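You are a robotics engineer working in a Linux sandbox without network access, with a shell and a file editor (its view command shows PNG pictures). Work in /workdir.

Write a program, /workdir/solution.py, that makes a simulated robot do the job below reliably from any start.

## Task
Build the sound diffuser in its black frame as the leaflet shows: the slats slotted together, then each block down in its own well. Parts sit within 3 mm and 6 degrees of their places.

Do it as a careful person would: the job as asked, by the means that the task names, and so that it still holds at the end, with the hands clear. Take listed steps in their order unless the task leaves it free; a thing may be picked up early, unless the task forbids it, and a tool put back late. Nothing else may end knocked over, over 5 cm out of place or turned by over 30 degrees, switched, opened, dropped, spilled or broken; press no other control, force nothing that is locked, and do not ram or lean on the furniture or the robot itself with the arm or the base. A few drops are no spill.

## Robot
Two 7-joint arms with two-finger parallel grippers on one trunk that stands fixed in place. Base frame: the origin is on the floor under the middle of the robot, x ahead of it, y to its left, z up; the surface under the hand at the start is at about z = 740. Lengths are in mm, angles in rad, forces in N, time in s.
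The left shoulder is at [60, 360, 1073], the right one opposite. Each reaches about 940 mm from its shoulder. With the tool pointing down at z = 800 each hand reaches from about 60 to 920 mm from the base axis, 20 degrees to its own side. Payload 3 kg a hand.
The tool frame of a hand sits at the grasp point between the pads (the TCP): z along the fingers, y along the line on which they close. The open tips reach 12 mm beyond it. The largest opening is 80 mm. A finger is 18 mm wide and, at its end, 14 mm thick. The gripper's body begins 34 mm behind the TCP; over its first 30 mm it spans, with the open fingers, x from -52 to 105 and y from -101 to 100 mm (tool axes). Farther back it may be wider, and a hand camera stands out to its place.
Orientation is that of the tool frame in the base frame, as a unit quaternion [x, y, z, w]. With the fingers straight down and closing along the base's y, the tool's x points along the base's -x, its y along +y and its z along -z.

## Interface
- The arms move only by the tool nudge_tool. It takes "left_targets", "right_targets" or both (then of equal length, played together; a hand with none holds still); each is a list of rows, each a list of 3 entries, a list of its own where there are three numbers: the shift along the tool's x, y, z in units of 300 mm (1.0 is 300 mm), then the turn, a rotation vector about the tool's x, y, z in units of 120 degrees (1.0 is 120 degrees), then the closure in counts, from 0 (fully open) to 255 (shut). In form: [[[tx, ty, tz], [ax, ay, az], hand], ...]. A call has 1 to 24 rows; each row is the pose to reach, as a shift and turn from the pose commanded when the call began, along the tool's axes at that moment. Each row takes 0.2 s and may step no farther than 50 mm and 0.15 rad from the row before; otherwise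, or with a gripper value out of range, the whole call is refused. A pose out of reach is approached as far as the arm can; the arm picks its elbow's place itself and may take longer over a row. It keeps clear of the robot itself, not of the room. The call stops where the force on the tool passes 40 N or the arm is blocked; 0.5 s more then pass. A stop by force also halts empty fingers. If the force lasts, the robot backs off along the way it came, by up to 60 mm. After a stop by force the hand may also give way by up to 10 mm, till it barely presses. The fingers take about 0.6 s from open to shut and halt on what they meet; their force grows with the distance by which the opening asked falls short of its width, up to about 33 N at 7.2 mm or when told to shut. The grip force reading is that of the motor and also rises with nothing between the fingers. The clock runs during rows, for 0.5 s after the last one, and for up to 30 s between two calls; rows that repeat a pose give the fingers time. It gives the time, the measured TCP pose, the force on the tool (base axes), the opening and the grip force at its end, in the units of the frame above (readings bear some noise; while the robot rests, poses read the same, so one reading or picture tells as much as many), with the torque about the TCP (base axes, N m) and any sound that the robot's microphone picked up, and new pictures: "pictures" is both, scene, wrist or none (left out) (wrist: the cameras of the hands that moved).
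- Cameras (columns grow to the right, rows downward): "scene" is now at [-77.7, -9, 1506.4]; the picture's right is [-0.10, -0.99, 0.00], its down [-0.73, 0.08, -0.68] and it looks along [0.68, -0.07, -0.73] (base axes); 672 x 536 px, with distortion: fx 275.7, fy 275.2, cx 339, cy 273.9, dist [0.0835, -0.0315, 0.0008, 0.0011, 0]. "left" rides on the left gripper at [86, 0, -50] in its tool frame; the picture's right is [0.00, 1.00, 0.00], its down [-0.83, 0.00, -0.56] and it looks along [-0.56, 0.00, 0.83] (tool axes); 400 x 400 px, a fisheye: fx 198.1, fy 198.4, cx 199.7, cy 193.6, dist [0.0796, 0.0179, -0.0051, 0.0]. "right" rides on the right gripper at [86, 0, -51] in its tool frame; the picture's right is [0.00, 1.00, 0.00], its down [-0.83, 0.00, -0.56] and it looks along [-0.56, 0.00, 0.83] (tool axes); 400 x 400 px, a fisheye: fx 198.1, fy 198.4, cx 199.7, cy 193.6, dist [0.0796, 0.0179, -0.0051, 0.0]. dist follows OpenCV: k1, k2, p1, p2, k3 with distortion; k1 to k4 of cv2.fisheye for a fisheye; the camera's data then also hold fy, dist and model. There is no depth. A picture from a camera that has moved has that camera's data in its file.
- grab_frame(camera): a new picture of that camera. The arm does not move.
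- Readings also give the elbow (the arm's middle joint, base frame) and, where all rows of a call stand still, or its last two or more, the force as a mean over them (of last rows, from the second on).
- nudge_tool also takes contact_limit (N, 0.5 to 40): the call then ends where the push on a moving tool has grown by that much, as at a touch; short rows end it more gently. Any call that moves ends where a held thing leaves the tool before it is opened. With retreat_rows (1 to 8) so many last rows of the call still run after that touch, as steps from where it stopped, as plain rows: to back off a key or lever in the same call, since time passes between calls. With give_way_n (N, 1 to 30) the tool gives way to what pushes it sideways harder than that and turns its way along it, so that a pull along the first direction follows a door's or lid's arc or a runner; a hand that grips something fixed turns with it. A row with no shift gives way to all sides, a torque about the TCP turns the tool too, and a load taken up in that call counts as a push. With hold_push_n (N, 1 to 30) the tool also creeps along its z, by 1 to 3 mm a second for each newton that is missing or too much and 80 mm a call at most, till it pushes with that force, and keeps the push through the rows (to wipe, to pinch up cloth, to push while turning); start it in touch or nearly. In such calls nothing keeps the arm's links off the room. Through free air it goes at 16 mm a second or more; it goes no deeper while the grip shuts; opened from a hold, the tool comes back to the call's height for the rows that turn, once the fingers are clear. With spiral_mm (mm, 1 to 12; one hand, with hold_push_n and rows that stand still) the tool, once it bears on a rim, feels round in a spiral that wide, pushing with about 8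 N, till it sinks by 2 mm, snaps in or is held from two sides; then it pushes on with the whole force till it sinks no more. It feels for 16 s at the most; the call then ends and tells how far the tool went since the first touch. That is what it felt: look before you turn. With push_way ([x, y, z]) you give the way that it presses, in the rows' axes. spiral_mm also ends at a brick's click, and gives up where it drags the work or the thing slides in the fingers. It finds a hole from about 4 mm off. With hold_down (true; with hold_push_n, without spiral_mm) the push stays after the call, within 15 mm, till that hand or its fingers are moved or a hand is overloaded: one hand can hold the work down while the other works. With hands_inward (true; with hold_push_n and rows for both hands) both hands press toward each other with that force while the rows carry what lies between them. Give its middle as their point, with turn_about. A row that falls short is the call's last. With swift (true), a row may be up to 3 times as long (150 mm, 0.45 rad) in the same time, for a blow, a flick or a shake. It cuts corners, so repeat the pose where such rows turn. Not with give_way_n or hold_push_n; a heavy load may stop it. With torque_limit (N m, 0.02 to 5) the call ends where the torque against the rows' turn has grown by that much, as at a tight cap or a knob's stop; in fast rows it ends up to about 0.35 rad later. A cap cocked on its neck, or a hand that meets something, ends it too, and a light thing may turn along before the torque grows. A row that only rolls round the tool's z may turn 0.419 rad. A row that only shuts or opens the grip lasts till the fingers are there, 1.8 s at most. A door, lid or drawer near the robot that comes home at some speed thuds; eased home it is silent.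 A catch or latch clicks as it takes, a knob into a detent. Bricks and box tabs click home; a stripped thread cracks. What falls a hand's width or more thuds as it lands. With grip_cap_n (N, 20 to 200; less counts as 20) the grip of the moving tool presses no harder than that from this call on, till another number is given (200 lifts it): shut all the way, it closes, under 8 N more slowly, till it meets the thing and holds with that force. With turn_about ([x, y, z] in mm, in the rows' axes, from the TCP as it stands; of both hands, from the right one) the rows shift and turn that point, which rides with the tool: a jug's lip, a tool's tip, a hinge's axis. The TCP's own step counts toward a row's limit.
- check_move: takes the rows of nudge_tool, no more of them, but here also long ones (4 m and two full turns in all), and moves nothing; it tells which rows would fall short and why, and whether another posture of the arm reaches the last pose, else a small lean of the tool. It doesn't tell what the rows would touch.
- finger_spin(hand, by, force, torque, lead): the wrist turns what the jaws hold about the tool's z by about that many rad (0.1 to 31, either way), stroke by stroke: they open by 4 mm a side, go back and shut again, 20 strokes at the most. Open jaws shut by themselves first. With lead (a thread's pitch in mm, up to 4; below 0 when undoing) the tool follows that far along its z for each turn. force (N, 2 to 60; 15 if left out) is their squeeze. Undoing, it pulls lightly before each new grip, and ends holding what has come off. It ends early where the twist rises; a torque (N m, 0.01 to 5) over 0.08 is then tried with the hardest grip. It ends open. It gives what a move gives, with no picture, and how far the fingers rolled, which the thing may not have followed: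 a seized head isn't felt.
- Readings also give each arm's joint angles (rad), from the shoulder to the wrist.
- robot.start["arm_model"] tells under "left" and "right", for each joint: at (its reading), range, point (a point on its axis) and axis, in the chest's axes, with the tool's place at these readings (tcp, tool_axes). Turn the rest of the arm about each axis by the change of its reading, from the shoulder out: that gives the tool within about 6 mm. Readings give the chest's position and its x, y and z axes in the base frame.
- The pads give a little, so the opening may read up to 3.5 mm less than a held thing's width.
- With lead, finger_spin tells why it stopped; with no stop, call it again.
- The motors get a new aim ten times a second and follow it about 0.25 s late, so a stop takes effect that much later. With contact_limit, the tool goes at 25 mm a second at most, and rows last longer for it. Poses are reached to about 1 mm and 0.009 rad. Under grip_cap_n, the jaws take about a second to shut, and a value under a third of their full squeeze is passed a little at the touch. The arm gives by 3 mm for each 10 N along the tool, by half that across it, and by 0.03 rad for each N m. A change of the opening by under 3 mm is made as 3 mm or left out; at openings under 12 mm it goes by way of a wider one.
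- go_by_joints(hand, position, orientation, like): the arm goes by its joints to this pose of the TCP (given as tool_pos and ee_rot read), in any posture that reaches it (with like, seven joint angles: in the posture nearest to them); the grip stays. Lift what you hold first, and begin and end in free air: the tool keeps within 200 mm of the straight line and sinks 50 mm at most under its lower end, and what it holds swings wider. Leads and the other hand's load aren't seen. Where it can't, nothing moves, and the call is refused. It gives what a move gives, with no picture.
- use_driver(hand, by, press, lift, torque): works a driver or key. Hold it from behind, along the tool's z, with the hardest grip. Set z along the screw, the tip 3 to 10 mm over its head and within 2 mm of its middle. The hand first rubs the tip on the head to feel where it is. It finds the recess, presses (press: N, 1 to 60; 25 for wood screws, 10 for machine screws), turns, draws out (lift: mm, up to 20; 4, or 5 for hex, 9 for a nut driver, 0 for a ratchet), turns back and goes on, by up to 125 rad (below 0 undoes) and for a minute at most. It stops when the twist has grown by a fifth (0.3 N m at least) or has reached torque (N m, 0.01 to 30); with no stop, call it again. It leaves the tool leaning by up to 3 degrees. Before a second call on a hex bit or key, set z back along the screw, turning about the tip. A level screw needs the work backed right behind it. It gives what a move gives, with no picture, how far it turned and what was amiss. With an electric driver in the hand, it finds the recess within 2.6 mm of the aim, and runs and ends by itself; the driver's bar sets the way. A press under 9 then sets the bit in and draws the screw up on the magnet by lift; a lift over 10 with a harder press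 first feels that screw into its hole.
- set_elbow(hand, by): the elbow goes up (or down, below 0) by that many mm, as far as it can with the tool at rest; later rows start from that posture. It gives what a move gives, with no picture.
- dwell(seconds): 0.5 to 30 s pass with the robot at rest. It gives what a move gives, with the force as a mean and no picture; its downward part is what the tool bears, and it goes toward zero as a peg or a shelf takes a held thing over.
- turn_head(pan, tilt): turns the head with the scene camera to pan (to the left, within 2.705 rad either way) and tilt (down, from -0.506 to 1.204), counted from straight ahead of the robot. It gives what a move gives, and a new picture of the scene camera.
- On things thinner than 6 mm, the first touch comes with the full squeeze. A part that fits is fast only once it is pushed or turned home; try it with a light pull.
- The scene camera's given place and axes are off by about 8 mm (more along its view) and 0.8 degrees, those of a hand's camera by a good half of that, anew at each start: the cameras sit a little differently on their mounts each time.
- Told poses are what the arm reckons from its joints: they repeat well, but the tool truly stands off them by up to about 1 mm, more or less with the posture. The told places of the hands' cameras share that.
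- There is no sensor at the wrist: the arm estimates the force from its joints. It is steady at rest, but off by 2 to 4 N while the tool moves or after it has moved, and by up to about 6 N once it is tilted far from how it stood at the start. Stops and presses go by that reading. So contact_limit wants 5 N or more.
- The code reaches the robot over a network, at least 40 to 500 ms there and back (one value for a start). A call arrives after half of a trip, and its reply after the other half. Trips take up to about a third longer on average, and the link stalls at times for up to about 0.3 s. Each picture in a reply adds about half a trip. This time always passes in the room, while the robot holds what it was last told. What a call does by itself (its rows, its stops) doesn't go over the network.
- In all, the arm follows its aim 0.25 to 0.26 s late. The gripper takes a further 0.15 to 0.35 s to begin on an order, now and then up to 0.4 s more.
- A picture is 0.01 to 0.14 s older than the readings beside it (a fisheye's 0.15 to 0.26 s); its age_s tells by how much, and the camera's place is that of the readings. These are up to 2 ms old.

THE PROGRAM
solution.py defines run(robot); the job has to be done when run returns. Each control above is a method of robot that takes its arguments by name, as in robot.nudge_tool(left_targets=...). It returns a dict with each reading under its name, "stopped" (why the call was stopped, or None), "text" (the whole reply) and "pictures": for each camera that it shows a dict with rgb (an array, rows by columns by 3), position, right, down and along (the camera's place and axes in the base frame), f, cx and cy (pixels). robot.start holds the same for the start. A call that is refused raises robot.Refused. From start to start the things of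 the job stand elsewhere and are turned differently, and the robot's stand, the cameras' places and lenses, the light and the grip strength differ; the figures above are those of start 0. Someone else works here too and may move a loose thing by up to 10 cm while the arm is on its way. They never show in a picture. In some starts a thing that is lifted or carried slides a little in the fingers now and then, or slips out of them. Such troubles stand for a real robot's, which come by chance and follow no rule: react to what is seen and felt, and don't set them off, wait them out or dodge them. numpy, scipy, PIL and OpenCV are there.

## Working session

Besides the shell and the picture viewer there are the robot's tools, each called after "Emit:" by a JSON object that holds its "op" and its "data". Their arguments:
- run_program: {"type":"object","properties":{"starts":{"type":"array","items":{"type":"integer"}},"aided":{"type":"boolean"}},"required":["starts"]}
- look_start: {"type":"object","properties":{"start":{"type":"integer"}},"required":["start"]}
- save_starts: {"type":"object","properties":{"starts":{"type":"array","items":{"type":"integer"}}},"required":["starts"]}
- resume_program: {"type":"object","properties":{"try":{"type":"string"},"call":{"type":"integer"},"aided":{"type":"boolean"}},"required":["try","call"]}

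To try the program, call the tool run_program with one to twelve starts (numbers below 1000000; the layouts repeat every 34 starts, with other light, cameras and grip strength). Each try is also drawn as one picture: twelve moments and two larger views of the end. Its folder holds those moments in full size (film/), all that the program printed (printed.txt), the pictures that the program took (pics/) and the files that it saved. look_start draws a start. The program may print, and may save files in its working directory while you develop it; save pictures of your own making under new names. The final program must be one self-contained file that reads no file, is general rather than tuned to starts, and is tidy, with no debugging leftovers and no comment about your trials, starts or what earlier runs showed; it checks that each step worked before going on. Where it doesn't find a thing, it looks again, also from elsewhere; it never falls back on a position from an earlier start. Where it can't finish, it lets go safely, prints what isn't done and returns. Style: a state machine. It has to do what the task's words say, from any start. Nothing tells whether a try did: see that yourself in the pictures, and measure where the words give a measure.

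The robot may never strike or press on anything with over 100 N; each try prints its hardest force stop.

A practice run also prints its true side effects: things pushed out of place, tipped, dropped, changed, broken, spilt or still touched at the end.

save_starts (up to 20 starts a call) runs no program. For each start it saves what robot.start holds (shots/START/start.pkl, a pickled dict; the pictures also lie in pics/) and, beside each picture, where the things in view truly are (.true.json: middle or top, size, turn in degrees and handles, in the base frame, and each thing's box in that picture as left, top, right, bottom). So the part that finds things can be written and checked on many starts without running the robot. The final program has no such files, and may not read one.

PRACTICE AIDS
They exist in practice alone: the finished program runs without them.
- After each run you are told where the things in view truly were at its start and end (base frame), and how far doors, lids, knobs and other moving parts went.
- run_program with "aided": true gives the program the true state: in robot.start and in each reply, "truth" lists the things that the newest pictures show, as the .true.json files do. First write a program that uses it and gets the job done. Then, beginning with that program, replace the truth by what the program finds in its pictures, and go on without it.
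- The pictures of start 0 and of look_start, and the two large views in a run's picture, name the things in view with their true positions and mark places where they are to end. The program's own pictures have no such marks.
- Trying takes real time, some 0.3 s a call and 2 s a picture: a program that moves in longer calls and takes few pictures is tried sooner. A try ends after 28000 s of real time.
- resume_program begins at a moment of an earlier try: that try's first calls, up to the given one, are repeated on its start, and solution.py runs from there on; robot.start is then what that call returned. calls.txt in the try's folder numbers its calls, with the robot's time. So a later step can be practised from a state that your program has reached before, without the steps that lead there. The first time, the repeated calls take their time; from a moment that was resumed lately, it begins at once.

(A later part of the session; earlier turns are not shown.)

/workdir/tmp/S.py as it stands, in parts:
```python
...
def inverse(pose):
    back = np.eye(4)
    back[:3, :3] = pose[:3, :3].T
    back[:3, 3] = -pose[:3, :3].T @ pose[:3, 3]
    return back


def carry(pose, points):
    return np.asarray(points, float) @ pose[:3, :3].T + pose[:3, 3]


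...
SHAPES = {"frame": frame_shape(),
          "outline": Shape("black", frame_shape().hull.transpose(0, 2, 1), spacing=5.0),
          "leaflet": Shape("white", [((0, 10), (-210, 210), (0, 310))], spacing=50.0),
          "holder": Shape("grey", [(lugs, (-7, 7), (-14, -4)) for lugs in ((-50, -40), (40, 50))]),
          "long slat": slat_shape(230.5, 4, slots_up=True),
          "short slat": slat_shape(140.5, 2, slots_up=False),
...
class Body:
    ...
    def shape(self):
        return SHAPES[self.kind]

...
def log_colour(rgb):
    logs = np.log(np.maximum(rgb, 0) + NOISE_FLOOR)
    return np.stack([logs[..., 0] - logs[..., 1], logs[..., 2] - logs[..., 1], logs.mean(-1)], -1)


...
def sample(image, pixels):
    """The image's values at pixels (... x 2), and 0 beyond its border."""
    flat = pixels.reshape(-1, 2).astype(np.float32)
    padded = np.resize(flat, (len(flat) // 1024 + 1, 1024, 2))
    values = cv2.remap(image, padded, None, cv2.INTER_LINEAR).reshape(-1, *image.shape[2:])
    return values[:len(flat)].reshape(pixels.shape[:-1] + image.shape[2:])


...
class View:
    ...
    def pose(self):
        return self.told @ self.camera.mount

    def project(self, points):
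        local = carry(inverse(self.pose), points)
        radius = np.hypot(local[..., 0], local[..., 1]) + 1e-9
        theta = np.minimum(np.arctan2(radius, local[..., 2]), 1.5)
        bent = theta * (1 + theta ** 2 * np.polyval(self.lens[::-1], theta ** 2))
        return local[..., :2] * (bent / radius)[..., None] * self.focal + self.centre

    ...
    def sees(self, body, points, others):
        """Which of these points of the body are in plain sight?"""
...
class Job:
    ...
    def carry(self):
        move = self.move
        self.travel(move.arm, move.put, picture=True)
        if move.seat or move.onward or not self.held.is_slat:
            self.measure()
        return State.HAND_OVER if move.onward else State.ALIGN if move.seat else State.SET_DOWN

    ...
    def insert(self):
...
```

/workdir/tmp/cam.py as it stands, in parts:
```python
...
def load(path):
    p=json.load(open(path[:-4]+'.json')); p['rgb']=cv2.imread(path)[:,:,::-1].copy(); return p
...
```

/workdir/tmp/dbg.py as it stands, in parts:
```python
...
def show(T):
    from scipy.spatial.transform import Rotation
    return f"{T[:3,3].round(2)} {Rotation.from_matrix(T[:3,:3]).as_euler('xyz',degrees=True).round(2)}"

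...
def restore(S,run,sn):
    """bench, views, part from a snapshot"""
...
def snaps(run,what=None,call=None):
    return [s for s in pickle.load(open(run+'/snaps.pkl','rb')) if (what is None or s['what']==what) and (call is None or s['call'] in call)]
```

```bash
cd /workdir; cat > tmp/t53.py <<'E'
import sys; sys.path.insert(0,'/workdir/tmp')
from dbg import *
import S
D=pickle.load(open('tmp/t52_0.pkl','rb'))+pickle.load(open('tmp/t52_1.pkl','rb'))
def diff(kind,a,b):
    c=S.SHAPES[kind].corners
    return np.linalg.norm(S.carry(S.inverse(a),c)-S.carry(S.inverse(b),c),axis=1).max()
print('cpu',np.percentile([d['t0'] for d in D],[50,90,99]))
for kind in S.STEPS:
    E=[d for d in D if d['kind']==kind]
    o=np.array([d['res'][0][2] for d in E]); print(kind,len(E),'support pct',np.percentile(o[:,0],[1,10,50,90]),'crosswise',np.percentile(o[:,1],[1,10,50,90]))
    marg=[]
    for d in E:
        sc=(lambda m:(m[0]+m[1])/2) if kind.endswith('slat') else (lambda m:m[0])
        old=d['res'][0]; riv=[r for r in d['res'][1:] if diff(kind,r[1],old[1])>2.0]
        if riv:
            r=max(riv,key=lambda r:sc(r[2])); m=sc(r[2])-sc(old[2]); marg.append(m)
            if m>-0.02: print('   ',d['run'][5:],d['call'],'old',np.round(old[2],2),show(S.inverse(old[1])@d['grip']),'| rival',r[0],np.round(r[2],2),show(S.inverse(r[1])@d['grip']),'margin %.2f'%m)
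    print('  rivals',len(marg),np.percentile(marg,[10,50,90]))
E
python3 tmp/t53.py
```

```text
cpu [0.02 0.03 0.14]
long slat 111 support pct [0.63 0.72 0.83 0.88] crosswise [0.73 0.8  0.9  1.  ]
    025_start79 82 old [0.67 1.  ] [-2.99  0.23  1.58] [-0.03 -1.19 -0.07] | rival narrow [0.66 0.97] [-1.11  0.2  -0.76] [-0.04 -0.1  -0.06] margin -0.02
    026_start85 82 old [0.79 0.75] [ 0.36  0.25 -0.48] [ 0.09 -0.3  -0.03] | rival ('near', 0, -5) [0.81 0.81] [ 0.11  0.06 -2.05] [-0.06 -0.65 -0.  ] margin 0.04
    026_start90 79 old [0.82 0.8 ] [ 0.29  0.14 -1.53] [-0.    0.49 -0.1 ] | rival ('near', 0, 5) [0.84 0.87] [ 1.27  0.12 -0.45] [-0.01  1.06 -0.09] margin 0.04
    027_start103 58 old [0.82 0.84] [ 0.28  1.   -0.47] [ 0.02 -0.06  0.28] | rival ('wide', 6, 0) [0.88 0.95] [1.31 1.02 0.79] [0.03 0.66 0.27] margin 0.08
    028_start104 49 old [0.87 0.95] [0.29 0.15 3.94] [ 0.06 -2.46  0.06] | rival ('wide', 0, -0.15) [0.87 1.  ] [-0.13  0.19  3.25] [ 0.2  -4.2   0.13] margin 0.03
    028_start104 66 old [0.8  0.85] [ 1.79  0.26 -2.37] [ 0.03  0.58 -0.01] | rival ('near', 0, 5) [0.84 0.9 ] [ 2.58  0.37 -0.94] [ 0.15  1.08 -0.04] margin 0.04
    028_start106 56 old [0.83 0.9 ] [0.2  0.58 0.36] [ 0.12  0.72 -0.18] | rival ('near', 0, 5) [0.82 0.88] [0.09 0.7  1.51] [ 0.26  1.27 -0.24] margin -0.02
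    029_start112 39 old [0.84 0.95] [-0.19  1.34 -0.14] [ 0.04 -0.2  -0.08] | rival ('near', 0, 5) [0.85 1.  ] [0.01 1.26 3.57] [ 0.02  2.16 -0.04] margin 0.03
    029_start112 56 old [0.85 0.91] [-0.11  1.25  1.57] [ 0.03 -0.37 -0.17] | rival ('wide', 0, -0.15) [0.85 0.9 ] [0.39 1.25 0.8 ] [-0.09 -1.72 -0.24] margin -0.00
    029_start114 38 old [0.87 0.88] [-0.28  1.62  0.93] [ 0.03  0.11 -0.1 ] | rival ('near', -6.6, 0) [0.87 0.87] [-6.7   1.66  2.12] [ 0.02  1.09 -0.11] margin -0.01
    029_start116 78 old [0.88 0.94] [-0.11 -0.07  0.85] [-0.01 -1.56 -0.01] | rival ('wide', 0, -0.15) [0.9 1. ] [-0.12 -0.01 -1.85] [ 0.02 -3.91 -0.07] margin 0.04
    029_start116 89 old [0.81 0.66] [-0.5  -0.03  0.88] [ 0.03 -0.74 -0.04] | rival ('wide', 0, -0.15) [0.86 0.87] [ 0.58  0.05 -2.62] [ 0.02 -4.25 -0.12] margin 0.13
    029_start116 100 old [0.86 0.85] [-0.56 -0.02 -1.16] [ 0.   -1.3   0.08] | rival ('wide', 0, -0.15) [0.88 1.  ] [ 0.52  0.04 -3.39] [-0.   -4.08  0.01] margin 0.09
    029_start116 111 old [0.85 0.85] [ 0.26 -0.36 -0.16] [ 0.03 -1.52 -0.15] | rival ('wide', 0, -0.15) [0.89 1.  ] [ 1.29 -0.33 -2.12] [ 0.01 -4.09 -0.2 ] margin 0.09
    029_start118 56 old [0.8  0.73] [-0.97 -0.5   0.02] [-0.03  0.26  0.1 ] | rival ('near', 0, 5) [0.86 0.87] [ 0.03 -0.49  1.61] [-0.02  1.16  0.1 ] margin 0.10
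    029_start120 39 old [0.8  0.79] [ 0.04 -0.88 -1.28] [-0.04 -0.16 -0.19] | rival ('near', 0, 5) [0.82 0.88] [ 0.81 -0.75  0.13] [ 0.04  0.56 -0.25] margin 0.06
    029_start120 56 old [0.85 0.9 ] [-0.31 -0.72 -0.14] [-0.06 -0.07 -0.22] | rival ('wide', 6, 0) [0.86 0.91] [-0.9  -0.58  1.06] [ 0.19 -0.47 -0.17] margin 0.01
    030_start122 38 old [0.83 0.9 ] [ 0.42 -0.3  -0.2 ] [ 0.08 -0.34  0.26] | rival ('near', 0, 5) [0.85 0.96] [ 0.71 -0.51  3.39] [0.09 2.06 0.41] margin 0.04
    030_start126 39 old [0.77 0.77] [ 0.15  1.24 -2.77] [ 0.06 -0.   -0.14] | rival ('near', 6.6, 0) [0.8  0.82] [ 6.65  1.16 -3.34] [ 0.05 -0.66 -0.08] margin 0.04
    030_start126 56 old [0.69 0.82] [ 0.13  1.24 -0.83] [ 0.12  0.04 -0.06] | rival ('near', 6.6, 0) [0.7  0.79] [ 6.73  1.16 -1.71] [ 0.15 -0.66 -0.  ] margin -0.01
    030_start130 56 old [0.79 0.82] [-0.4   0.03 -0.44] [-0.01 -0.02  0.04] | rival ('near', -6.6, 0) [0.78 0.85] [-5.86 -0.   -0.82] [-0.   -0.34  0.06] margin 0.01
    030_start132 55 old [0.8 0.8] [ 0.57 -0.49  0.79] [-0.07 -0.    0.23] | rival ('near', 0, 5) [0.82 0.85] [ 1.4  -0.65  2.1 ] [-0.22  0.54  0.29] margin 0.03
    025_start76 96 old [0.83 0.93] [ 0.58 -0.67  0.99] [-0.19 -0.49  0.32] | rival ('near', 0, 5) [0.82 0.93] [ 0.45 -0.56  2.56] [-0.15  0.38  0.26] margin -0.01
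    025_start76 228 old [0.69 0.82] [-1.59 -0.38  5.81] [0.08 2.16 0.37] | rival ('near', 0, -5) [0.81 1.  ] [ 0.27 -0.46  2.99] [0.09 4.04 0.43] margin 0.15
    025_start81 138 old [0.65 0.83] [-0.6   0.54  0.16] [ 0.08  0.61 -0.5 ] | rival ('near', 6.6, 0) [0.71 0.9 ] [3.23 0.53 0.35] [ 0.12 -0.32 -0.68] margin 0.06
    025_start83 84 old [0.8 1. ] [ 0.37  0.73 -3.19] [ 0.04 -1.8   0.14] | rival narrow [0.79 1.  ] [ 0.41  0.84 -0.09] [0.02 0.41 0.07] margin -0.00
    026_start89 39 old [0.84 0.93] [ 0.16 -0.51  0.33] [ 0.05 -0.21  0.25] | rival ('wide', 0, -0.15) [0.82 0.92] [-0.09 -0.67 -2.56] [ 0.11 -3.15  0.44] margin -0.01
    026_start89 56 old [0.8 0.8] [-0.42 -0.79  0.58] [-0.01  0.41  0.27] | rival ('near', 0, 5) [0.8  0.84] [ 0.54 -0.73  1.93] [0.09 0.94 0.3 ] margin 0.02
    026_start91 214 old [0.71 0.74] [0.22 0.23 0.88] [ 0.07 -0.56  0.04] | rival ('wide', 6, 0) [0.74 0.85] [-0.3   0.01  3.13] [-0.12  0.16  0.04] margin 0.07
    027_start94 56 old [0.86 0.88] [-0.8   1.04 -0.06] [ 0.04  0.44 -0.08] | rival ('near', 0, 5) [0.86 0.89] [0.14 1.09 1.09] [ 0.09  1.11 -0.11] margin 0.01
    027_start96 40 old [0.84 0.89] [ 0.02  0.4  -0.36] [0.02 0.01 0.06] | rival ('near', 6.6, 0) [0.82 0.88] [ 6.65  0.36 -1.12] [ 0.06 -0.54  0.09] margin -0.02
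    027_start96 57 old [0.84 0.89] [-0.09  0.37 -0.58] [0.01 0.05 0.11] | rival ('near', 6.6, 0) [0.82 0.88] [ 6.55  0.33 -1.37] [ 0.04 -0.5   0.15] margin -0.01
    028_start105 56 old [0.72 0.75] [ 0.45  0.88 -1.5 ] [ 0.01 -0.29  0.07] | rival ('near', 6.6, 0) [0.7 0.8] [ 7.    0.78 -2.06] [-0.   -0.79  0.16] margin 0.02
    028_start107 39 old [0.78 0.86] [ 0.68  0.68 -0.51] [0.01 0.43 0.28] | rival ('wide', 0, -0.15) [0.79 0.92] [ 0.45  0.76 -3.58] [-0.   -2.75  0.2 ] margin 0.03
    028_start107 50 old [0.8 1. ] [ 0.42 -0.24 -0.79] [ 0.   -2.01 -0.08] | rival ('wide', 0, -0.15) [0.83 1.  ] [ 0.32 -0.2  -2.45] [ 0.01 -3.82 -0.12] margin 0.01
    028_start107 61 old [0.82 1.  ] [ 0.19  0.33 -1.67] [ 0.02 -3.06  0.02] | rival narrow [0.86 1.  ] [0.18 0.3  1.  ] [ 0.   -0.94  0.06] margin 0.02
    028_start107 78 old [0.8  0.86] [0.65 0.37 0.1 ] [0.   0.66 0.12] | rival ('wide', 0, -0.15) [0.83 1.  ] [ 1.58  0.37 -2.76] [-0.   -2.7   0.12] margin 0.09
    028_start109 55 old [0.68 0.83] [ 0.72 -0.08  0.1 ] [0.22 1.35 0.13] | rival ('wide', 6, 0) [0.69 0.84] [ 0.69 -0.28 -1.29] [0.17 0.35 0.26] margin 0.01
    029_start111 56 old [0.82 0.89] [ 1.85 -0.03 -0.08] [ 0.03  0.58 -0.02] | rival ('wide', 0, -0.15) [0.82 0.87] [ 1.56 -0.03 -0.38] [ 0.02 -0.49 -0.01] margin -0.01
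    029_start115 56 old [0.77 0.81] [ 0.99  1.05 -2.29] [ 0.05  0.46 -0.04] | rival ('near', 6.6, 0) [0.8  0.87] [ 7.66  0.97 -2.93] [-0.01  0.13 -0.01] margin 0.04
    029_start117 56 old [0.8  0.74] [-0.29  0.68  0.16] [0.02 0.42 0.26] | rival ('near', 0, 5) [0.84 0.87] [0.79 0.68 1.74] [0.03 1.29 0.27] margin 0.09
    029_start119 39 old [0.81 0.89] [ 0.39  0.45 -0.77] [ 0.01  0.16 -0.23] | rival ('wide', 6, 0) [0.84 1.  ] [1.57 0.29 2.92] [ 0.01  2.63 -0.11] margin 0.08
    029_start119 56 old [0.8  0.83] [ 0.    0.5  -0.76] [-0.    0.12 -0.29] | rival ('near', 0, 5) [0.83 0.88] [1.17 0.55 0.35] [ 0.01  0.95 -0.33] margin 0.04
    029_start121 58 old [0.85 0.87] [0.12 1.18 0.45] [0.03 0.21 0.  ] | rival ('near', 0, 5) [0.86 0.88] [1.07 1.18 1.5 ] [ 0.05  0.61 -0.02] margin 0.01
    030_start125 38 old [0.86 0.87] [ 0.1  -0.57 -0.53] [ 0.03  0.39 -0.26] | rival ('near', 0, 5) [0.89 1.  ] [ 0.9  -0.58  0.5 ] [ 0.06  0.88 -0.25] margin 0.08
    030_start125 55 old [0.85 0.87] [ 0.2  -0.65  1.19] [-0.   -0.03 -0.43] | rival ('near', 0, 5) [0.9 1. ] [ 1.08 -0.64  2.31] [ 0.01  0.45 -0.44] margin 0.09
    030_start129 38 old [0.49 0.84] [-0.66  1.57 -0.79] [ 0.06 -0.42  0.13] | rival ('near', 0, 5) [0.48 0.84] [-0.6   1.65  0.41] [0.13 0.8  0.1 ] margin -0.00
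    030_start131 41 old [0.78 0.77] [ 0.87 -0.24 -0.88] [ 0.03 -0.18  0.27] | rival ('wide', 0, 0.15) [0.8  0.85] [-3.49  0.01  5.31] [0.01 4.75 0.04] margin 0.05
    030_start131 58 old [0.86 0.87] [ 0.83 -0.28 -1.84] [0.02 0.36 0.32] | rival ('wide', 6, 0) [0.9 1. ] [ 1.55 -0.24 -0.66] [0.01 0.92 0.3 ] margin 0.08
    030_start133 38 old [0.89 1.  ] [ 1.6  -0.64 -0.49] [-0.07  0.65  0.12] | rival ('near', 0, 5) [0.88 1.  ] [ 1.58 -0.7   1.08] [-0.14  1.6   0.17] margin -0.00
    030_start133 55 old [0.82 0.86] [ 0.54 -1.05 -0.59] [-0.04  0.29  0.1 ] | rival ('near', 0, 5) [0.85 0.94] [ 1.27 -1.09  1.07] [-0.17  1.02  0.11] margin 0.06
  rivals 111 [-0.13 -0.03  0.08]
short slat 194 support pct [0.59 0.69 0.76 0.83] crosswise [0.81 0.85 1.   1.  ]
    025_start73 116 old [0.74 0.81] [ 0.37 -0.47  2.78] [-0.    0.54  0.01] | rival ('near', -6.6, 0) [0.76 0.77] [-3.34 -0.53  3.64] [-0.02  0.82  0.08] margin -0.01
    025_start79 158 old [0.82 1.  ] [-0.14  1.29 -0.94] [ 0.01 -0.13 -0.21] | rival ('near', 6.6, 0) [0.87 1.  ] [ 4.97  1.31 -2.49] [ 0.01 -1.25 -0.24] margin 0.02
    025_start79 176 old [0.78 0.84] [ 0.61  1.13 -1.09] [ 0.11  0.33 -0.16] | rival ('near', 6.6, 0) [0.78 0.83] [ 6.53  1.13 -1.52] [ 0.11 -0.75 -0.13] margin -0.01
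    026_start85 99 old [0.78 0.98] [ 4.17 -0.65 -0.77] [ 0.03  0.08 -0.05] | rival ('near', 0, 5) [0.78 0.98] [ 3.78 -0.44  1.25] [ 0.2   0.68 -0.08] margin 0.00
    026_start85 177 old [0.82 0.98] [1.47 1.39 0.8 ] [-0.04  0.08 -0.1 ] | rival ('wide', 0, -0.15) [0.81 0.98] [1.89 1.48 0.81] [-0.16 -5.98  0.31] margin -0.00
    026_start88 173 old [0.65 1.  ] [-0.15  0.52 -0.25] [ 0.06 -0.26  0.04] | rival ('wide', 0, -0.15) [0.65 1.  ] [-0.24  0.59 -2.5 ] [ 0.1  -1.71 -0.02] margin 0.00
    026_start88 192 old [0.85 1.  ] [ 0.34  0.76 -0.03] [-0.03  0.47  0.04] | rival ('near', 0, -5) [0.85 1.  ] [ 0.98  0.76 -2.12] [-0.04  0.41  0.06] margin 0.00
    026_start90 96 old [0.79 1.  ] [ 2.63  0.88 -0.73] [ 0.    0.38 -0.13] | rival ('wide', 0, -0.15) [0.79 1.  ] [ 1.37  0.83 -2.85] [ 0.01 -4.84 -0.08] margin 0.00
    026_start90 150 old [0.78 1.  ] [ 0.76 -0.22  0.88] [-0.01 -0.04 -0.06] | rival ('wide', 12, 0) [0.76 1.  ] [-0.02 -0.19  3.7 ] [ 0.01  1.42 -0.1 ] margin -0.01
    027_start93 92 old [0.76 0.98] [-1.75  0.77  0.88] [ 0.14 -0.04  0.14] | rival ('wide', 12, 0) [0.78 1.  ] [-3.02  0.37  4.85] [-0.14  0.84  0.19] margin 0.02
    027_start93 110 old [0.81 1.  ] [-1.45  0.92 -0.31] [ 0.14 -0.22  0.18] | rival ('wide', 12, 0) [0.82 1.  ] [-2.83  0.51  4.15] [-0.11  0.84  0.23] margin 0.00
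    027_start93 128 old [0.75 0.86] [-0.88  1.2  -2.94] [-0.12  1.19  0.34] | rival ('wide', 6, 0) [0.75 0.85] [-1.19  1.07 -1.86] [-0.24  0.5   0.27] margin 0.00
    027_start95 103 old [0.76 1.  ] [ 1.95  1.13 -0.2 ] [-0.03  0.28 -0.  ] | rival ('near', 0, 5) [0.75 1.  ] [1.58 1.32 1.75] [ 0.08  0.52 -0.01] margin -0.01
    027_start95 121 old [0.79 0.98] [0.39 0.93 0.23] [-0.03 -0.36 -0.07] | rival ('wide', 0, -0.15) [0.82 0.99] [ 1.93  0.96 -0.2 ] [-0.13 -6.85  0.25] margin 0.02
    027_start95 139 old [0.73 0.88] [0.64 1.14 0.73] [-0.13  0.    0.03] | rival ('near', 0, 5) [0.78 0.99] [1.12 1.47 5.67] [-0.13  0.02 -0.01] margin 0.08
    027_start95 157 old [0.51 0.88] [-0.64  0.54 -1.08] [ 0.05 -6.98  0.07] | rival ('wide', 0, 0.15) [0.5 1. ] [0.05 0.38 0.28] [-0.05  8.11 -0.08] margin 0.05
    028_start104 83 old [0.71 0.99] [ 1.4   1.32 -0.71] [-0.07 -0.29  0.11] | rival ('wide', 12, 0) [0.68 0.99] [0.61 1.61 3.11] [0.11 0.37 0.12] margin -0.01
    028_start104 119 old [0.75 0.99] [-1.    0.75  0.57] [-0.06 -0.02  0.1 ] | rival ('wide', 6, 0) [0.76 0.98] [-1.66  0.96  3.36] [0.01 0.52 0.12] margin 0.00
    028_start106 73 old [0.71 1.  ] [ 3.09 -0.78  0.06] [0.06 0.36 0.02] | rival ('wide', 12, 0) [0.69 1.  ] [ 2.18 -0.31  5.49] [0.1  1.07 0.14] margin -0.01
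    028_start106 91 old [0.72 0.84] [1.16 1.82 2.38] [-0.09  0.27 -0.12] | rival ('wide', 12, 0) [0.78 0.98] [2.42 1.94 4.55] [ 0.1   1.39 -0.12] margin 0.10
    028_start106 127 old [0.74 0.86] [1.18 1.89 0.25] [-0.02  0.7  -0.13] | rival ('near', 0, 5) [0.74 0.83] [0.6  2.02 1.59] [ 0.08  1.94 -0.24] margin -0.02
    028_start108 72 old [0.72 0.98] [ 3.21 -0.74 -0.37] [ 0.03  0.16 -0.02] | rival ('near', 0, 5) [0.7 1. ] [ 2.93 -0.43  1.91] [ 0.2   0.68 -0.07] margin 0.00
    029_start110 74 old [0.8 1. ] [ 0.62 -0.27 -0.8 ] [ 0.02 -0.34  0.14] | rival ('wide', 12, 0) [0.82 1.  ] [ 0.31 -0.56  1.54] [-0.13  0.52  0.27] margin 0.01
    029_start110 110 old [0.74 0.91] [ 0.27 -0.48 -0.47] [0.01 0.04 0.17] | rival ('near', 0, 5) [0.78 0.98] [-0.13 -0.72  1.82] [-0.01  1.58  0.31] margin 0.05
    029_start112 91 old [0.77 0.85] [2.44 1.11 1.02] [ 0.02  0.58 -0.13] | rival ('near', 0, -5) [0.82 1.  ] [ 2.95  1.3  -1.04] [ 0.2   0.31 -0.15] margin 0.11
    029_start112 109 old [0.66 1.  ] [ 0.61 -0.32  2.56] [0.02 2.27 0.01] | rival ('near', 0, -5) [0.67 0.97] [ 0.06 -0.24  0.65] [ 0.15  1.19 -0.06] margin -0.01
    029_start112 128 old [0.78 0.97] [1.   0.7  0.96] [ 0.2   0.94 -0.23] | rival ('wide', 0, 0.15) [0.77 1.  ] [-1.11  0.73  1.69] [ 0.2   7.91 -0.09] margin 0.01
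    029_start114 72 old [0.71 1.  ] [-0.97  0.59 -0.96] [ 0.01 -0.19 -0.06] | rival ('wide', 6, 0) [0.75 1.  ] [-1.32  0.58  0.73] [ 0.01  0.17 -0.05] margin 0.02
    029_start114 128 old [0.79 0.97] [ 2.75 -0.05  1.96] [0.01 0.19 0.21] | rival ('near', 0, 5) [0.79 0.96] [ 2.58 -0.06  3.04] [-0.    1.08  0.26] margin -0.00
    029_start116 164 old [0.68 0.76] [-0.46  1.02 -0.4 ] [-0.04  0.65  0.05] | rival ('near', 0, 5) [0.71 0.84] [-0.99  0.99  1.31] [-0.08  1.84  0.06] margin 0.05
    029_start116 182 old [0.62 1.  ] [0.63 0.81 1.24] [ 0.02 -0.72  0.1 ] | rival ('near', 0, -5) [0.64 1.  ] [ 0.75  0.82 -0.35] [ 0.05 -1.6   0.11] margin 0.01
    029_start118 91 old [0.69 0.82] [ 1.39 -1.18  1.43] [-0.    0.39  0.13] | rival ('wide', 12, 0) [0.77 1.  ] [ 3.6  -1.16  1.89] [0.02 0.02 0.12] margin 0.13
    029_start118 127 old [0.74 0.82] [ 2.01 -1.29  1.04] [-0.    0.49  0.14] | rival ('wide', 6, 0) [0.82 1.  ] [ 4.26 -1.28  1.07] [0.01 0.07 0.15] margin 0.13
    030_start122 72 old [0.7  0.98] [ 1.63  0.97 -0.43] [ 0.1  -0.15  0.26] | rival ('near', 0, 5) [0.73 0.97] [1.01 0.66 2.39] [-0.    0.75  0.37] margin 0.00
    030_start122 90 old [0.75 0.85] [ 0.2   0.35 -0.2 ] [0.04 0.6  0.25] | rival ('wide', 12, 0) [0.84 1.  ] [-0.89  0.05  3.82] [-0.26  1.18  0.19] margin 0.12
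    030_start122 126 old [0.84 1.  ] [-1.36  0.14  0.38] [-0.02 -0.6   0.19] | rival ('wide', 12, 0) [0.85 1.  ] [-3.87 -0.36  7.4 ] [-0.26  0.16  0.08] margin 0.00
    030_start124 109 old [0.77 1.  ] [-0.59  1.05 -1.65] [0.03 0.16 0.11] | rival ('wide', 12, 0) [0.74 1.  ] [-1.23  1.16  0.92] [0.   1.68 0.05] margin -0.01
    030_start128 109 old [0.7 1. ] [ 1.43 -0.96 -1.01] [-0.04 -0.61  0.05] | rival ('near', 0, 5) [0.68 1.  ] [ 0.83 -1.01  1.15] [-0.07  0.87  0.05] margin -0.01
    030_start130 73 old [0.75 1.  ] [ 1.57 -0.62 -0.36] [-0.   0.2  0.1] | rival ('wide', 12, 0) [0.79 1.  ] [ 0.79 -0.58  2.88] [0.01 0.73 0.1 ] margin 0.02
    030_start130 91 old [0.84 1.  ] [-0.14  1.46 -0.76] [0.06 0.4  0.  ] | rival ('wide', 0, -0.15) [0.84 1.  ] [ 1.6   1.42 -2.26] [-0.   -5.91  0.08] margin 0.00
    030_start130 109 old [0.79 1.  ] [ 0.57  1.35 -0.09] [ 0.05  0.29 -0.01] | rival ('near', 0, -5) [0.84 1.  ] [ 1.03  1.34 -1.27] [ 0.06 -0.77 -0.  ] margin 0.02
< truncated lines 97-128 >
...26 -0.06] | rival ('wide', 12, 0) [0.8 1. ] [-1.44 -0.11  3.75] [ 0.02  1.04 -0.08] margin -0.00
    030_start123 72 old [0.73 0.97] [-1.22  1.44 -1.63] [ 0.08  0.09 -0.06] | rival ('near', 0, 5) [0.74 0.96] [-1.72  1.2   0.53] [-0.02  0.76 -0.  ] margin 0.00
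    030_start123 108 old [0.7  0.84] [ 0.03 -0.37 -1.89] [ 0.06 -0.42 -0.07] | rival ('wide', 12, 0) [0.72 0.81] [-1.22 -0.88  2.58] [-0.13  1.57  0.12] margin -0.00
    030_start125 126 old [0.85 1.  ] [0.18 1.12 0.09] [ 0.03 -0.15 -0.3 ] | rival ('wide', 6, 0) [0.83 1.  ] [-0.3   1.13  1.76] [ 0.02  0.29 -0.29] margin -0.01
    030_start129 90 old [0.83 1.  ] [0.92 0.45 0.13] [-0.04  1.36  0.13] | rival ('wide', 12, 0) [0.89 1.  ] [-0.95  0.31  6.65] [-0.04  1.3   0.1 ] margin 0.03
    030_start129 108 old [0.83 1.  ] [-0.08  0.41 -0.97] [-0.06  1.24  0.11] | rival ('wide', 6, 0) [0.88 1.  ] [-1.61  0.32  3.57] [-0.06  1.42  0.11] margin 0.02
    030_start129 126 old [0.74 1.  ] [ 1.76  0.68 -0.76] [-0.03  1.17  0.04] | rival ('wide', 6, 0) [0.75 1.  ] [-0.5   0.66  4.93] [ 0.    1.78 -0.01] margin 0.01
    030_start131 93 old [0.7 1. ] [-0.2   1.18  0.12] [-0.04 -0.25  0.36] | rival ('near', 0, 5) [0.71 1.  ] [-0.84  1.18  1.95] [-0.02  1.41  0.39] margin 0.01
    030_start131 129 old [0.59 1.  ] [-0.44  1.17  0.87] [ 0.03 -0.3   0.16] | rival ('near', 0, 5) [0.65 0.98] [0.81 1.12 3.91] [0.02 2.73 0.22] margin 0.02
    030_start133 108 old [0.76 0.86] [-0.63  1.   -0.68] [-0.04  0.17  0.15] | rival ('wide', 6, 0) [0.76 0.86] [-0.87  0.94  0.47] [-0.13 -0.61  0.11] margin -0.00
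    030_start133 126 old [0.73 0.84] [ 4.82 -0.49  0.49] [-0.03  0.62  0.12] | rival ('wide', 12, 0) [0.76 1.  ] [ 4.68 -0.54  1.71] [-0.03 -0.26  0.1 ] margin 0.10
    032_start144 110 old [0.72 1.  ] [ 0.38 -0.41 -0.14] [ 0.05  0.01 -0.1 ] | rival ('near', 0, -5) [0.73 1.  ] [ 0.68 -0.44 -1.49] [ 0.1  -0.79 -0.08] margin 0.00
    032_start144 128 old [0.87 1.  ] [ 0.04  1.27 -0.04] [ 0.07  0.59 -0.26] | rival ('wide', 0, -0.15) [0.87 1.  ] [ 2.56  1.18 -1.68] [ 0.05 -6.32 -0.12] margin -0.00
  rivals 194 [-0.14 -0.04  0.02]
white block 180 support pct [0.65 0.73 0.79 0.82] crosswise [0.85 0.91 0.97 1.  ]
    028_start104 241 old [0.56 0.94] [-4.62 -0.54  1.28] [ 0.05  7.8  -0.03] | rival ('wide', 0, -0.15) [0.57 0.92] [ 1.08 -0.35  3.79] [ 0.02 -7.56 -0.03] margin 0.00
    028_start105 327 old [0.67 0.72] [-6.49  0.58  8.5 ] [-0.   15.7   0.01] | rival ('near', 0, -5) [0.67 0.81] [-4.01  0.68  3.62] [-0.01 16.01  0.  ] margin 0.00
    029_start117 261 old [0.7  0.92] [ 0.37 -0.05 -0.47] [ 0.01  1.28 -0.02] | rival ('wide', 0, 0.15) [0.7  0.92] [-0.05 -0.16  0.77] [ 0.01  6.75 -0.02] margin 0.00
  rivals 180 [-0.49 -0.21 -0.06]
orange block 175 support pct [0.6  0.66 0.8  0.89] crosswise [0.78 0.8  0.93 1.  ]
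    027_start93 345 old [0.85 0.96] [-0.88 -0.01  0.29] [ 0.03 -0.35 -0.01] | rival ('wide', 0, 0.15) [0.85 0.96] [-3.54 -0.33  2.81] [-0.    6.47  0.02] margin 0.00
    028_start104 418 old [0.54 0.96] [ 6.54 -0.05 -4.24] [  0.04 -16.32   0.01] | rival ('near', -6.6, 0) [0.68 0.95] [ 6.05 -0.01 -5.69] [  0.02 -14.84   0.03] margin 0.14
    028_start106 299 old [0.8  0.93] [-0.52  1.32  1.4 ] [-0.02  1.17  0.03] | rival ('wide', 0, 0.15) [0.83 0.95] [-2.34  1.29  3.16] [0.02 6.53 0.01] margin 0.03
    028_start108 309 old [0.82 1.  ] [-2.78 -0.22 -0.23] [ 0.03  0.06 -0.04] | rival ('wide', 0, -0.15) [0.82 0.93] [ 0.28 -0.29 -3.08] [ 0.03 -5.66 -0.04] margin -0.00
    027_start92 305 old [0.88 0.99] [ 0.82  0.22 -0.31] [ 0.06 -0.51 -0.01] | rival ('wide', 0, 0.15) [0.89 1.  ] [-0.89 -0.01 -0.18] [-0.04  1.15 -0.04] margin 0.01
    027_start92 322 old [0.88 1.  ] [-1.03  0.82  0.26] [-0.12  1.33  0.12] | rival ('wide', 0, 0.15) [0.88 1.  ] [-2.38  0.83  1.59] [-0.07  5.4   0.1 ] margin 0.00
    028_start109 336 old [0.85 0.96] [-1.01 -0.19 -0.21] [ 0.06 -0.78 -0.06] | rival ('wide', 0, -0.15) [0.87 1.  ] [ 2.44 -0.54 -3.32] [ 0.03 -6.81 -0.04] margin 0.02
    029_start111 213 old [0.88 0.98] [-2.55 -0.2   1.24] [ 0.13  0.4  -0.02] | rival ('near', 6.6, 0) [0.89 1.  ] [-0.71 -0.04  0.95] [ 0.28 -1.49 -0.02] margin 0.01
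    029_start115 210 old [0.7  0.81] [-0.24 -0.04  0.12] [ 0.01 -0.33  0.01] | rival ('wide', 12, 0) [0.7  0.81] [-0.06  0.01  6.05] [-0.08 -4.38  0.01] margin -0.00
    030_start133 295 old [0.68 0.82] [-1.03  0.5  -1.11] [-0.02  0.79 -0.01] | rival ('near', 6.6, 0) [0.68 0.83] [ 0.7   0.66 -1.64] [ 0.04 -1.33 -0.02] margin 0.00
  rivals 162 [-0.4  -0.22 -0.06]
green block 133 support pct [0.74 0.82 0.87 0.9 ] crosswise [0.85 0.92 0.97 1.  ]
    029_start116 385 old [0.82 0.94] [-0.4   0.01  0.14] [-0.05  1.5  -0.01] | rival narrow [0.82 0.95] [ 0.18 -0.    0.32] [ 0.11 -0.37 -0.01] margin -0.01
    029_start116 393 old [0.86 0.93] [ 0.05 -0.05 -0.21] [-0.08 -0.27 -0.01] | rival ('near', -6.6, 0) [0.85 0.94] [-2.   -0.52  0.03] [-0.34  1.47  0.01] margin -0.01
    029_start118 306 old [0.83 0.93] [-0.79  0.11 -0.37] [-0.12  0.77  0.02] | rival narrow [0.82 0.93] [ 0.83  0.25 -0.65] [-0.05 -0.56  0.01] margin -0.01
    027_start96 424 old [0.88 0.97] [-0.22  0.66  1.14] [-0.12 -1.63  0.11] | rival ('wide', 0, -0.15) [0.9 1. ] [ 1.32  0.68 -0.04] [-0.1  -3.52  0.09] margin 0.02
    029_start113 277 old [0.86 0.96] [ 1.34 -0.04 -1.49] [-0.04 -0.95 -0.01] | rival ('wide', 0, 0.15) [0.85 0.95] [-0.41 -0.2  -1.26] [-0.14  0.66  0.02] margin -0.02
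    029_start113 293 old [0.84 0.96] [ 0.05  0.12 -0.41] [-0.11 -0.24  0.02] | rival ('wide', 0, -0.15) [0.89 0.98] [ 2.07  0.38 -0.64] [-0.01 -2.12  0.02] margin 0.05
  rivals 133 [-0.3  -0.18 -0.05]
brown block 205 support pct [0.67 0.71 0.82 0.91] crosswise [0.76 0.81 0.91 1.  ]
    028_start104 516 old [0.74 0.84] [0.35 0.71 0.01] [ 0.38 -0.27 -0.01] | rival ('wide', 6, 0) [0.73 0.83] [0.51 0.59 8.21] [ 0.28 -0.74  0.01] margin -0.01
    028_start104 549 old [0.77 0.9 ] [ 0.65 -0.65 -1.38] [-0.11  0.26 -0.03] | rival ('wide', 12, 0) [0.76 0.85] [-1.27 -0.66 11.88] [-0.16 -0.67 -0.04] margin -0.01
    028_start106 521 old [0.71 0.81] [-0.33 -0.61 -0.55] [-0.22  0.12  0.02] | rival ('wide', 12, 0) [0.71 0.8 ] [ 0.78 -0.44  8.2 ] [ 0.21 -3.   -0.01] margin -0.00
    028_start108 555 old [0.68 0.79] [ 0.51  1.03 -0.69] [0.28 0.33 0.04] | rival ('wide', 0, -0.15) [0.72 0.83] [1.18 1.02 1.28] [ 0.34 -0.82  0.06] margin 0.04
    029_start110 27 old [0.72 0.81] [ 2.78 -0.72  2.75] [-0.16 -2.74  0.06] | rival narrow [0.84 0.92] [ 1.3  -0.66  1.56] [ 0.02 -1.08 -0.01] margin 0.11
    029_start110 355 old [0.73 0.82] [ 1.24 -0.66  6.33] [-0.1  -3.47  0.01] | rival narrow [0.76 0.85] [-1.03 -0.61 -0.22] [ 0.3  -0.4  -0.08] margin 0.03
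    029_start110 387 old [0.77 0.86] [ 0.31 -0.04 -0.08] [-0.03 -0.1   0.01] | rival ('wide', 0, 0.15) [0.8  0.88] [-1.05 -0.06 -1.08] [-0.05  1.13  0.02] margin 0.03
    029_start114 378 old [0.88 0.97] [-0.93  0.06 -0.71] [ 0.26  0.31 -0.06] | rival narrow [0.87 0.97] [ 0.9  -0.03 -1.15] [ 0.25 -0.85 -0.02] margin -0.01
    030_start122 26 old [0.91 1.  ] [-0.62  1.28 -0.92] [ 0.25 -0.02 -0.08] | rival ('near', 6.6, 0) [0.91 1.  ] [0.55 1.35 0.16] [ 0.33 -1.13 -0.1 ] margin 0.00
    030_start122 331 old [0.89 0.98] [-0.01  0.76 -1.34] [ 0.3   0.12 -0.12] | rival ('near', 6.6, 0) [0.9  0.99] [ 1.26  0.85 -0.2 ] [ 0.38 -1.09 -0.15] margin 0.00
    030_start122 355 old [0.79 0.88] [0.67 0.03 1.42] [-0.09 -1.    0.02] | rival ('near', -6.6, 0) [0.78 0.86] [-0.3   0.01  0.22] [-0.06 -0.03  0.  ] margin -0.02
    030_start128 392 old [0.75 0.83] [ 0.4  -1.18 -0.15] [ 0.05 -0.17 -0.03] | rival ('near', 0, 5) [0.78 0.87] [ 2.24 -1.16  6.23] [-0.15 -3.2   0.  ] margin 0.04
    027_start92 468 old [0.69 0.8 ] [ 0.4   1.04 -1.1 ] [ 0.22 -0.13  0.03] | rival ('near', 0, 5) [0.68 0.79] [0.85 1.17 1.29] [ 0.41 -0.92  0.03] margin -0.01
    027_start92 478 old [0.7  0.81] [ -1.86  -0.31 -12.8 ] [-0.06  2.5  -0.04] | rival ('near', 0, -5) [0.73 0.87] [ -3.94  -0.24 -16.86] [ 0.14  5.16 -0.06] margin 0.04
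    027_start94 543 old [0.76 0.84] [ 1.04 -0.46 -0.3 ] [-0.09 -0.66  0.01] | rival ('wide', 12, 0) [0.74 0.82] [ 2.35 -0.71  7.55] [ 0.28 -3.41 -0.09] margin -0.02
    028_start105 581 old [0.86 0.93] [ 0.66  0.8  -0.33] [ 0.18 -0.9  -0.14] | rival ('wide', 0, 0.15) [0.86 0.93] [-1.8   0.75  1.18] [ 0.16  1.42 -0.14] margin 0.00
    028_start107 466 old [0.71 0.99] [ 0.97  0.37 -1.47] [ 0.06 -0.4   0.03] | rival ('near', 6.6, 0) [0.77 0.96] [1.28 0.42 0.66] [ 0.13 -0.89  0.02] margin 0.06
    028_start109 421 old [0.77 0.85] [-0.03 -0.33 -0.46] [ 0.08  0.14 -0.05] | rival ('near', -6.6, 0) [0.88 0.97] [-2.43 -0.37 -3.9 ] [ 0.03  2.28 -0.04] margin 0.12
    028_start109 429 old [0.72 0.81] [ 1.47  0.28 -0.38] [ 0.12 -1.02 -0.03] | rival ('near', -6.6, 0) [0.87 0.95] [-2.32  0.21 -3.65] [ 0.05  2.43 -0.01] margin 0.14
    028_start109 437 old [0.8  0.88] [-0.45 -0.24 -1.12] [-0.02  1.34 -0.01] | rival ('near', -6.6, 0) [0.86 0.94] [-2.9  -0.28 -3.99] [-0.02  3.34 -0.01] margin 0.06
    028_start109 445 old [0.8  0.88] [-1.15  0.24 -0.69] [-0.03  1.78  0.  ] | rival ('near', -6.6, 0) [0.81 0.89] [-3.32  0.25 -3.09] [ 0.02  3.51 -0.02] margin 0.01
    028_start109 453 old [0.82 0.91] [-0.36  0.17 -0.16] [ 0.08  0.8  -0.05] | rival ('near', -6.6, 0) [0.89 0.97] [-2.4   0.21 -2.51] [ 0.17  2.61 -0.06] margin 0.06
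    028_start109 485 old [0.68 0.76] [ 1.54 -0.3   1.99] [ 0.21 -1.78 -0.1 ] | rival ('wide', 0, 0.15) [0.73 0.82] [-2.28 -0.27 -2.81] [ 0.05  2.24 -0.05] margin 0.05
    029_start111 360 old [0.71 0.83] [0.16 1.58 0.31] [0.39 0.13 0.01] | rival ('wide', 6, 0) [0.72 0.82] [1.13 1.54 3.88] [ 0.34 -1.38  0.02] margin 0.01
    029_start113 350 old [0.77 0.88] [ 0.31  0.91 -1.11] [ 0.3   0.71 -0.02] | rival ('near', 0, -5) [0.77 0.92] [-1.44  0.94 -1.13] [ 0.46  1.93 -0.03] margin 0.01
    029_start115 339 old [0.81 0.91] [ 1.32  0.61 -2.01] [ 0.1  -0.48 -0.02] | rival ('near', -6.6, 0) [0.89 0.98] [-0.44  1.09 -1.72] [ 0.36  0.65 -0.05] margin 0.08
    029_start115 356 old [0.71 0.82] [ 0.24 -0.48  0.  ] [-0.17 -0.01 -0.02] | rival ('wide', 6, 0) [0.72 0.82] [ 0.55 -0.48  1.86] [-0.19 -0.69 -0.03] margin 0.01
    029_start119 364 old [0.74 0.82] [ 1.55 -0.58  4.22] [-0.24  0.3   0.04] | rival narrow [0.77 0.85] [ 0.44 -0.64 -0.86] [-0.22 -0.44  0.04] margin 0.03
    029_start121 359 old [0.67 0.76] [ 3.35 -0.57  6.78] [ 0.2  -5.06 -0.04] | rival ('near', -6.6, 0) [0.74 0.83] [ 1.4  -0.35  5.84] [ 0.4  -3.22 -0.08] margin 0.07
    029_start121 369 old [0.66 0.75] [-3.56  0.37 -1.  ] [-0.32  6.61  0.07] | rival narrow [0.74 0.82] [-1.77  0.28 -0.32] [ 0.28  1.74 -0.03] margin 0.07
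    030_start123 374 old [0.69 0.78] [0.12 0.95 8.25] [ 0.08 -2.07  0.02] | rival ('wide', 0, 0.15) [0.8  0.89] [-1.1   0.96 -1.04] [ 0.19  1.41 -0.02] margin 0.11
    030_start123 382 old [0.72 0.82] [-0.51  0.87 -1.52] [-0.07  1.92  0.02] | rival ('near', 0, -5) [0.8 0.9] [-0.39  0.9  -9.62] [-0.03  2.62  0.  ] margin 0.08
    030_start123 406 old [0.85 0.95] [ 1.41  1.21 -1.76] [ 0.13 -0.56  0.04] | rival ('wide', 0, 0.15) [0.86 0.95] [ 0.03  1.17 -1.61] [0.15 1.48 0.01] margin 0.01
    030_start125 350 old [0.74 0.82] [2.25 0.36 0.58] [-0.05 -1.78  0.02] | rival ('near', 0, -5) [0.76 0.84] [-1.15  0.2  -3.97] [ 0.    1.43 -0.01] margin 0.02
    030_start125 358 old [0.7  0.78] [ 0.35 -0.13  0.3 ] [ 0.02 -0.47 -0.02] | rival ('near', 0, -5) [0.78 0.86] [-2.86 -0.16 -4.45] [ 0.19  2.92 -0.06] margin 0.08
    030_start125 366 old [0.73 0.81] [-0.39 -0.23  0.05] [-0.01  0.19 -0.01] | rival ('wide', 12, 0) [0.77 0.85] [-4.27 -0.4  -4.  ] [ 0.06  3.94 -0.05] margin 0.04
    030_start125 374 old [0.73 0.82] [ 0.15  0.3  -0.37] [ 0.   -0.27 -0.02] | rival ('near', 0, -5) [0.77 0.85] [-3.77  0.19 -4.69] [ 0.11  3.56 -0.07] margin 0.04
    030_start125 382 old [0.71 0.8 ] [ 0.03 -0.25  0.25] [-0.02  0.13 -0.02] | rival ('near', 0, -5) [0.76 0.84] [-3.69 -0.44 -4.12] [ 0.11  3.84 -0.06] margin 0.04
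    030_start125 390 old [0.71 0.8 ] [-4.11 -0.12 -4.45] [ 0.11  3.79 -0.05] | rival ('wide', 12, 0) [0.74 0.82] [-1.51 -0.01 -0.95] [-0.05  1.07 -0.01] margin 0.03
    030_start129 370 old [0.68 0.77] [2.52 0.32 6.6 ] [-0.15 -3.52  0.04] | rival narrow [0.71 0.79] [-0.59  0.24 -1.41] [ 0.08  0.29 -0.02] margin 0.03
    030_start131 343 old [0.77 0.87] [ 0.05  0.74 -1.12] [ 0.25  0.22 -0.03] | rival ('near', 6.6, 0) [0.8  0.91] [ 2.09  0.69 -1.61] [ 0.49 -1.01 -0.07] margin 0.03
    032_start144 27 old [0.76 0.84] [ 1.71 -0.42  1.57] [-0.08 -0.44  0.02] | rival ('wide', 0, -0.15) [0.81 0.89] [ 3.61 -0.32  1.68] [ 0.07 -3.26 -0.03] margin 0.04
    032_start144 335 old [0.74 0.82] [ 2.25 -0.18  5.  ] [ 0.1  -3.82 -0.02] | rival ('near', 0, 5) [0.77 0.85] [ 2.86 -0.18  6.51] [ 0.24 -4.7  -0.05] margin 0.03
    032_start144 343 old [0.75 0.83] [ 0.65  0.01 -0.54] [ 0.15 -0.26 -0.02] | rival ('near', 0, -5) [0.77 0.85] [-1.82 -0.02 -6.13] [-0.24  2.85  0.06] margin 0.02
    032_start144 351 old [0.76 0.84] [-0.29 -0.19  0.44] [ 0.13  0.19 -0.02] | rival ('near', 0, -5) [0.74 0.82] [-2.96 -0.22 -5.6 ] [-0.29  3.61  0.07] margin -0.02
    032_start144 359 old [0.76 0.85] [-0.02  0.11 -0.2 ] [ 0.05 -0.04 -0.  ] | rival ('wide', 12, 0) [0.76 0.84] [ 0.88 -0.31  8.79] [ 0.39 -2.79 -0.08] margin 0.00
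    032_start144 367 old [0.74 0.82] [ 0.3  -0.22 -0.11] [ 0.05 -0.18 -0.01] | rival ('near', 0, -5) [0.75 0.84] [-2.14 -0.25 -5.58] [-0.35  2.9   0.08] margin 0.01
    032_start144 375 old [0.77 0.86] [-0.06  0.38 -0.26] [0.08 0.09 0.01] | rival ('near', 0, -5) [0.77 0.86] [-3.03  0.32 -6.23] [-0.36  3.7   0.1 ] margin 0.00
    032_start144 383 old [0.76 0.84] [-0.01 -0.17  0.25] [ 0.06 -0.18 -0.01] | rival ('near', 0, 5) [0.75 0.83] [-0.47 -0.3   2.07] [ 0.16 -0.34 -0.02] margin -0.01
    032_start144 391 old [0.74 0.83] [-0.36  0.15  0.14] [ 0.09  0.21 -0.01] | rival ('near', 0, -5) [0.76 0.84] [-3.15  0.14 -5.86] [-0.36  3.72  0.07] margin 0.01
    032_start144 399 old [0.74 0.83] [ 0.22 -0.25 -0.39] [ 0.03 -0.    0.  ] | rival ('near', 0, -5) [0.77 0.86] [-2.83 -0.31 -6.35] [-0.45  3.68  0.1 ] margin 0.03
    032_start144 407 old [0.75 0.83] [ 0.19 -0.05  0.18] [ 0.02 -0.05  0.  ] | rival ('near', 0, -5) [0.77 0.86] [-2.89 -0.07 -5.67] [-0.4   3.64  0.1 ] margin 0.03
    032_start144 416 old [0.78 0.86] [ 0.82  0.37 -0.45] [ 0.11 -0.6   0.01] | rival ('near', 0, -5) [0.77 0.85] [-1.65  0.45 -6.16] [-0.17  2.48  0.09] margin -0.01
    032_start144 454 old [0.81 0.9 ] [ 1.22 -0.2   1.32] [-0.21 -1.17  0.08] | rival ('wide', 0, 0.15) [0.88 0.97] [-1.58 -0.12 -0.87] [-0.04  1.38  0.02] margin 0.07
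    032_start144 462 old [0.82 0.9 ] [ 0.5   0.01 -0.06] [-0.04 -0.35  0.01] | rival ('near', -6.6, 0) [0.85 0.94] [-1.27  0.02 -2.24] [ 0.03  1.52 -0.01] margin 0.03
    032_start144 470 old [0.81 0.89] [ 0.01 -0.48  0.41] [-0.   -0.21 -0.02] | rival ('near', -6.6, 0) [0.79 0.88] [-1.86 -0.45 -1.79] [ 0.15  1.75 -0.07] margin -0.02
  rivals 205 [-0.26 -0.12  0.03]
```

```bash
cd /workdir; cat > tmp/t54.py <<'E'
import sys; sys.path.insert(0,'/workdir/tmp')
from dbg import *
import S
from collections import defaultdict
D=pickle.load(open('tmp/t52_0.pkl','rb'))+pickle.load(open('tmp/t52_1.pkl','rb'))
R=defaultdict(list); cache={}
for d in D:
    if 'block' not in d['kind']: continue
    if d['kind']!='brown block' and len(R[d['kind']])>40: continue
    if d['run'] not in cache: cache={d['run']:snaps(d['run'],'grip')}
    sn=[s for s in cache[d['run']] if s['call']==d['call']][0]; b,V,part=restore(S,d['run'],sn); v=V[0]
    part.pose=v.tool@S.inverse(d['grip'])
    if not part.is_upright: continue
    pts=S.carry(part.pose,part.shape.faces[0]); n=part.shape.faces[1]@part.pose[:3,:3].T
    top=(n[:,2]>0.9)&(np.abs(part.shape.faces[0][:,:2]).max(1)<14)
    seen=v.sees(part,pts[top],[])
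    if seen.sum()<2: continue
    px=v.project(pts[top][seen])
    R[d['kind']].append([S.sample(v.shares[k],px).mean() for k in S.COLOURS]+list(S.log_colour(S.sample(v.rgb,px).mean(0))-S.log_colour(S.TABLE_RGB)))
print(list(S.COLOURS))
for k,r in R.items():
    r=np.array(r); print(k,len(r)); print(np.percentile(r,[10,50,90],axis=0))
E
python3 tmp/t54.py
```

```text
['wood', 'white', 'grey', 'black', 'orange', 'green', 'brown', 'yellow']
brown block 190
[[ 0.01  0.    0.    0.    0.    0.    0.28  0.01 -0.01  0.05 -1.26]
 [ 0.17  0.    0.    0.1   0.    0.03  0.62  0.01  0.05  0.13 -1.14]
 [ 0.27  0.04  0.    0.47  0.    0.05  0.96  0.03  0.15  0.18 -0.93]]
white block 41
[[ 0.01  0.89  0.01  0.    0.    0.01  0.    0.   -0.09  0.1  -0.37]
 [ 0.02  0.93  0.03  0.    0.    0.01  0.    0.   -0.08  0.12 -0.26]
 [ 0.03  0.94  0.08  0.01  0.    0.01  0.    0.   -0.07  0.13 -0.15]]
orange block 41
[[ 0.    0.    0.    0.    0.26  0.    0.01  0.01  0.28 -0.23 -0.97]
 [ 0.    0.    0.    0.    0.78  0.    0.19  0.02  0.36 -0.18 -0.91]
 [ 0.    0.    0.    0.    0.98  0.    0.7   0.04  0.39 -0.03 -0.74]]
green block 41
[[ 0.    0.    0.    0.    0.    0.99  0.    0.   -0.48 -0.01 -1.12]
 [ 0.    0.    0.    0.    0.    1.    0.    0.   -0.42  0.02 -1.04]
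 [ 0.    0.    0.    0.01  0.    1.    0.    0.   -0.36  0.07 -0.92]]
```

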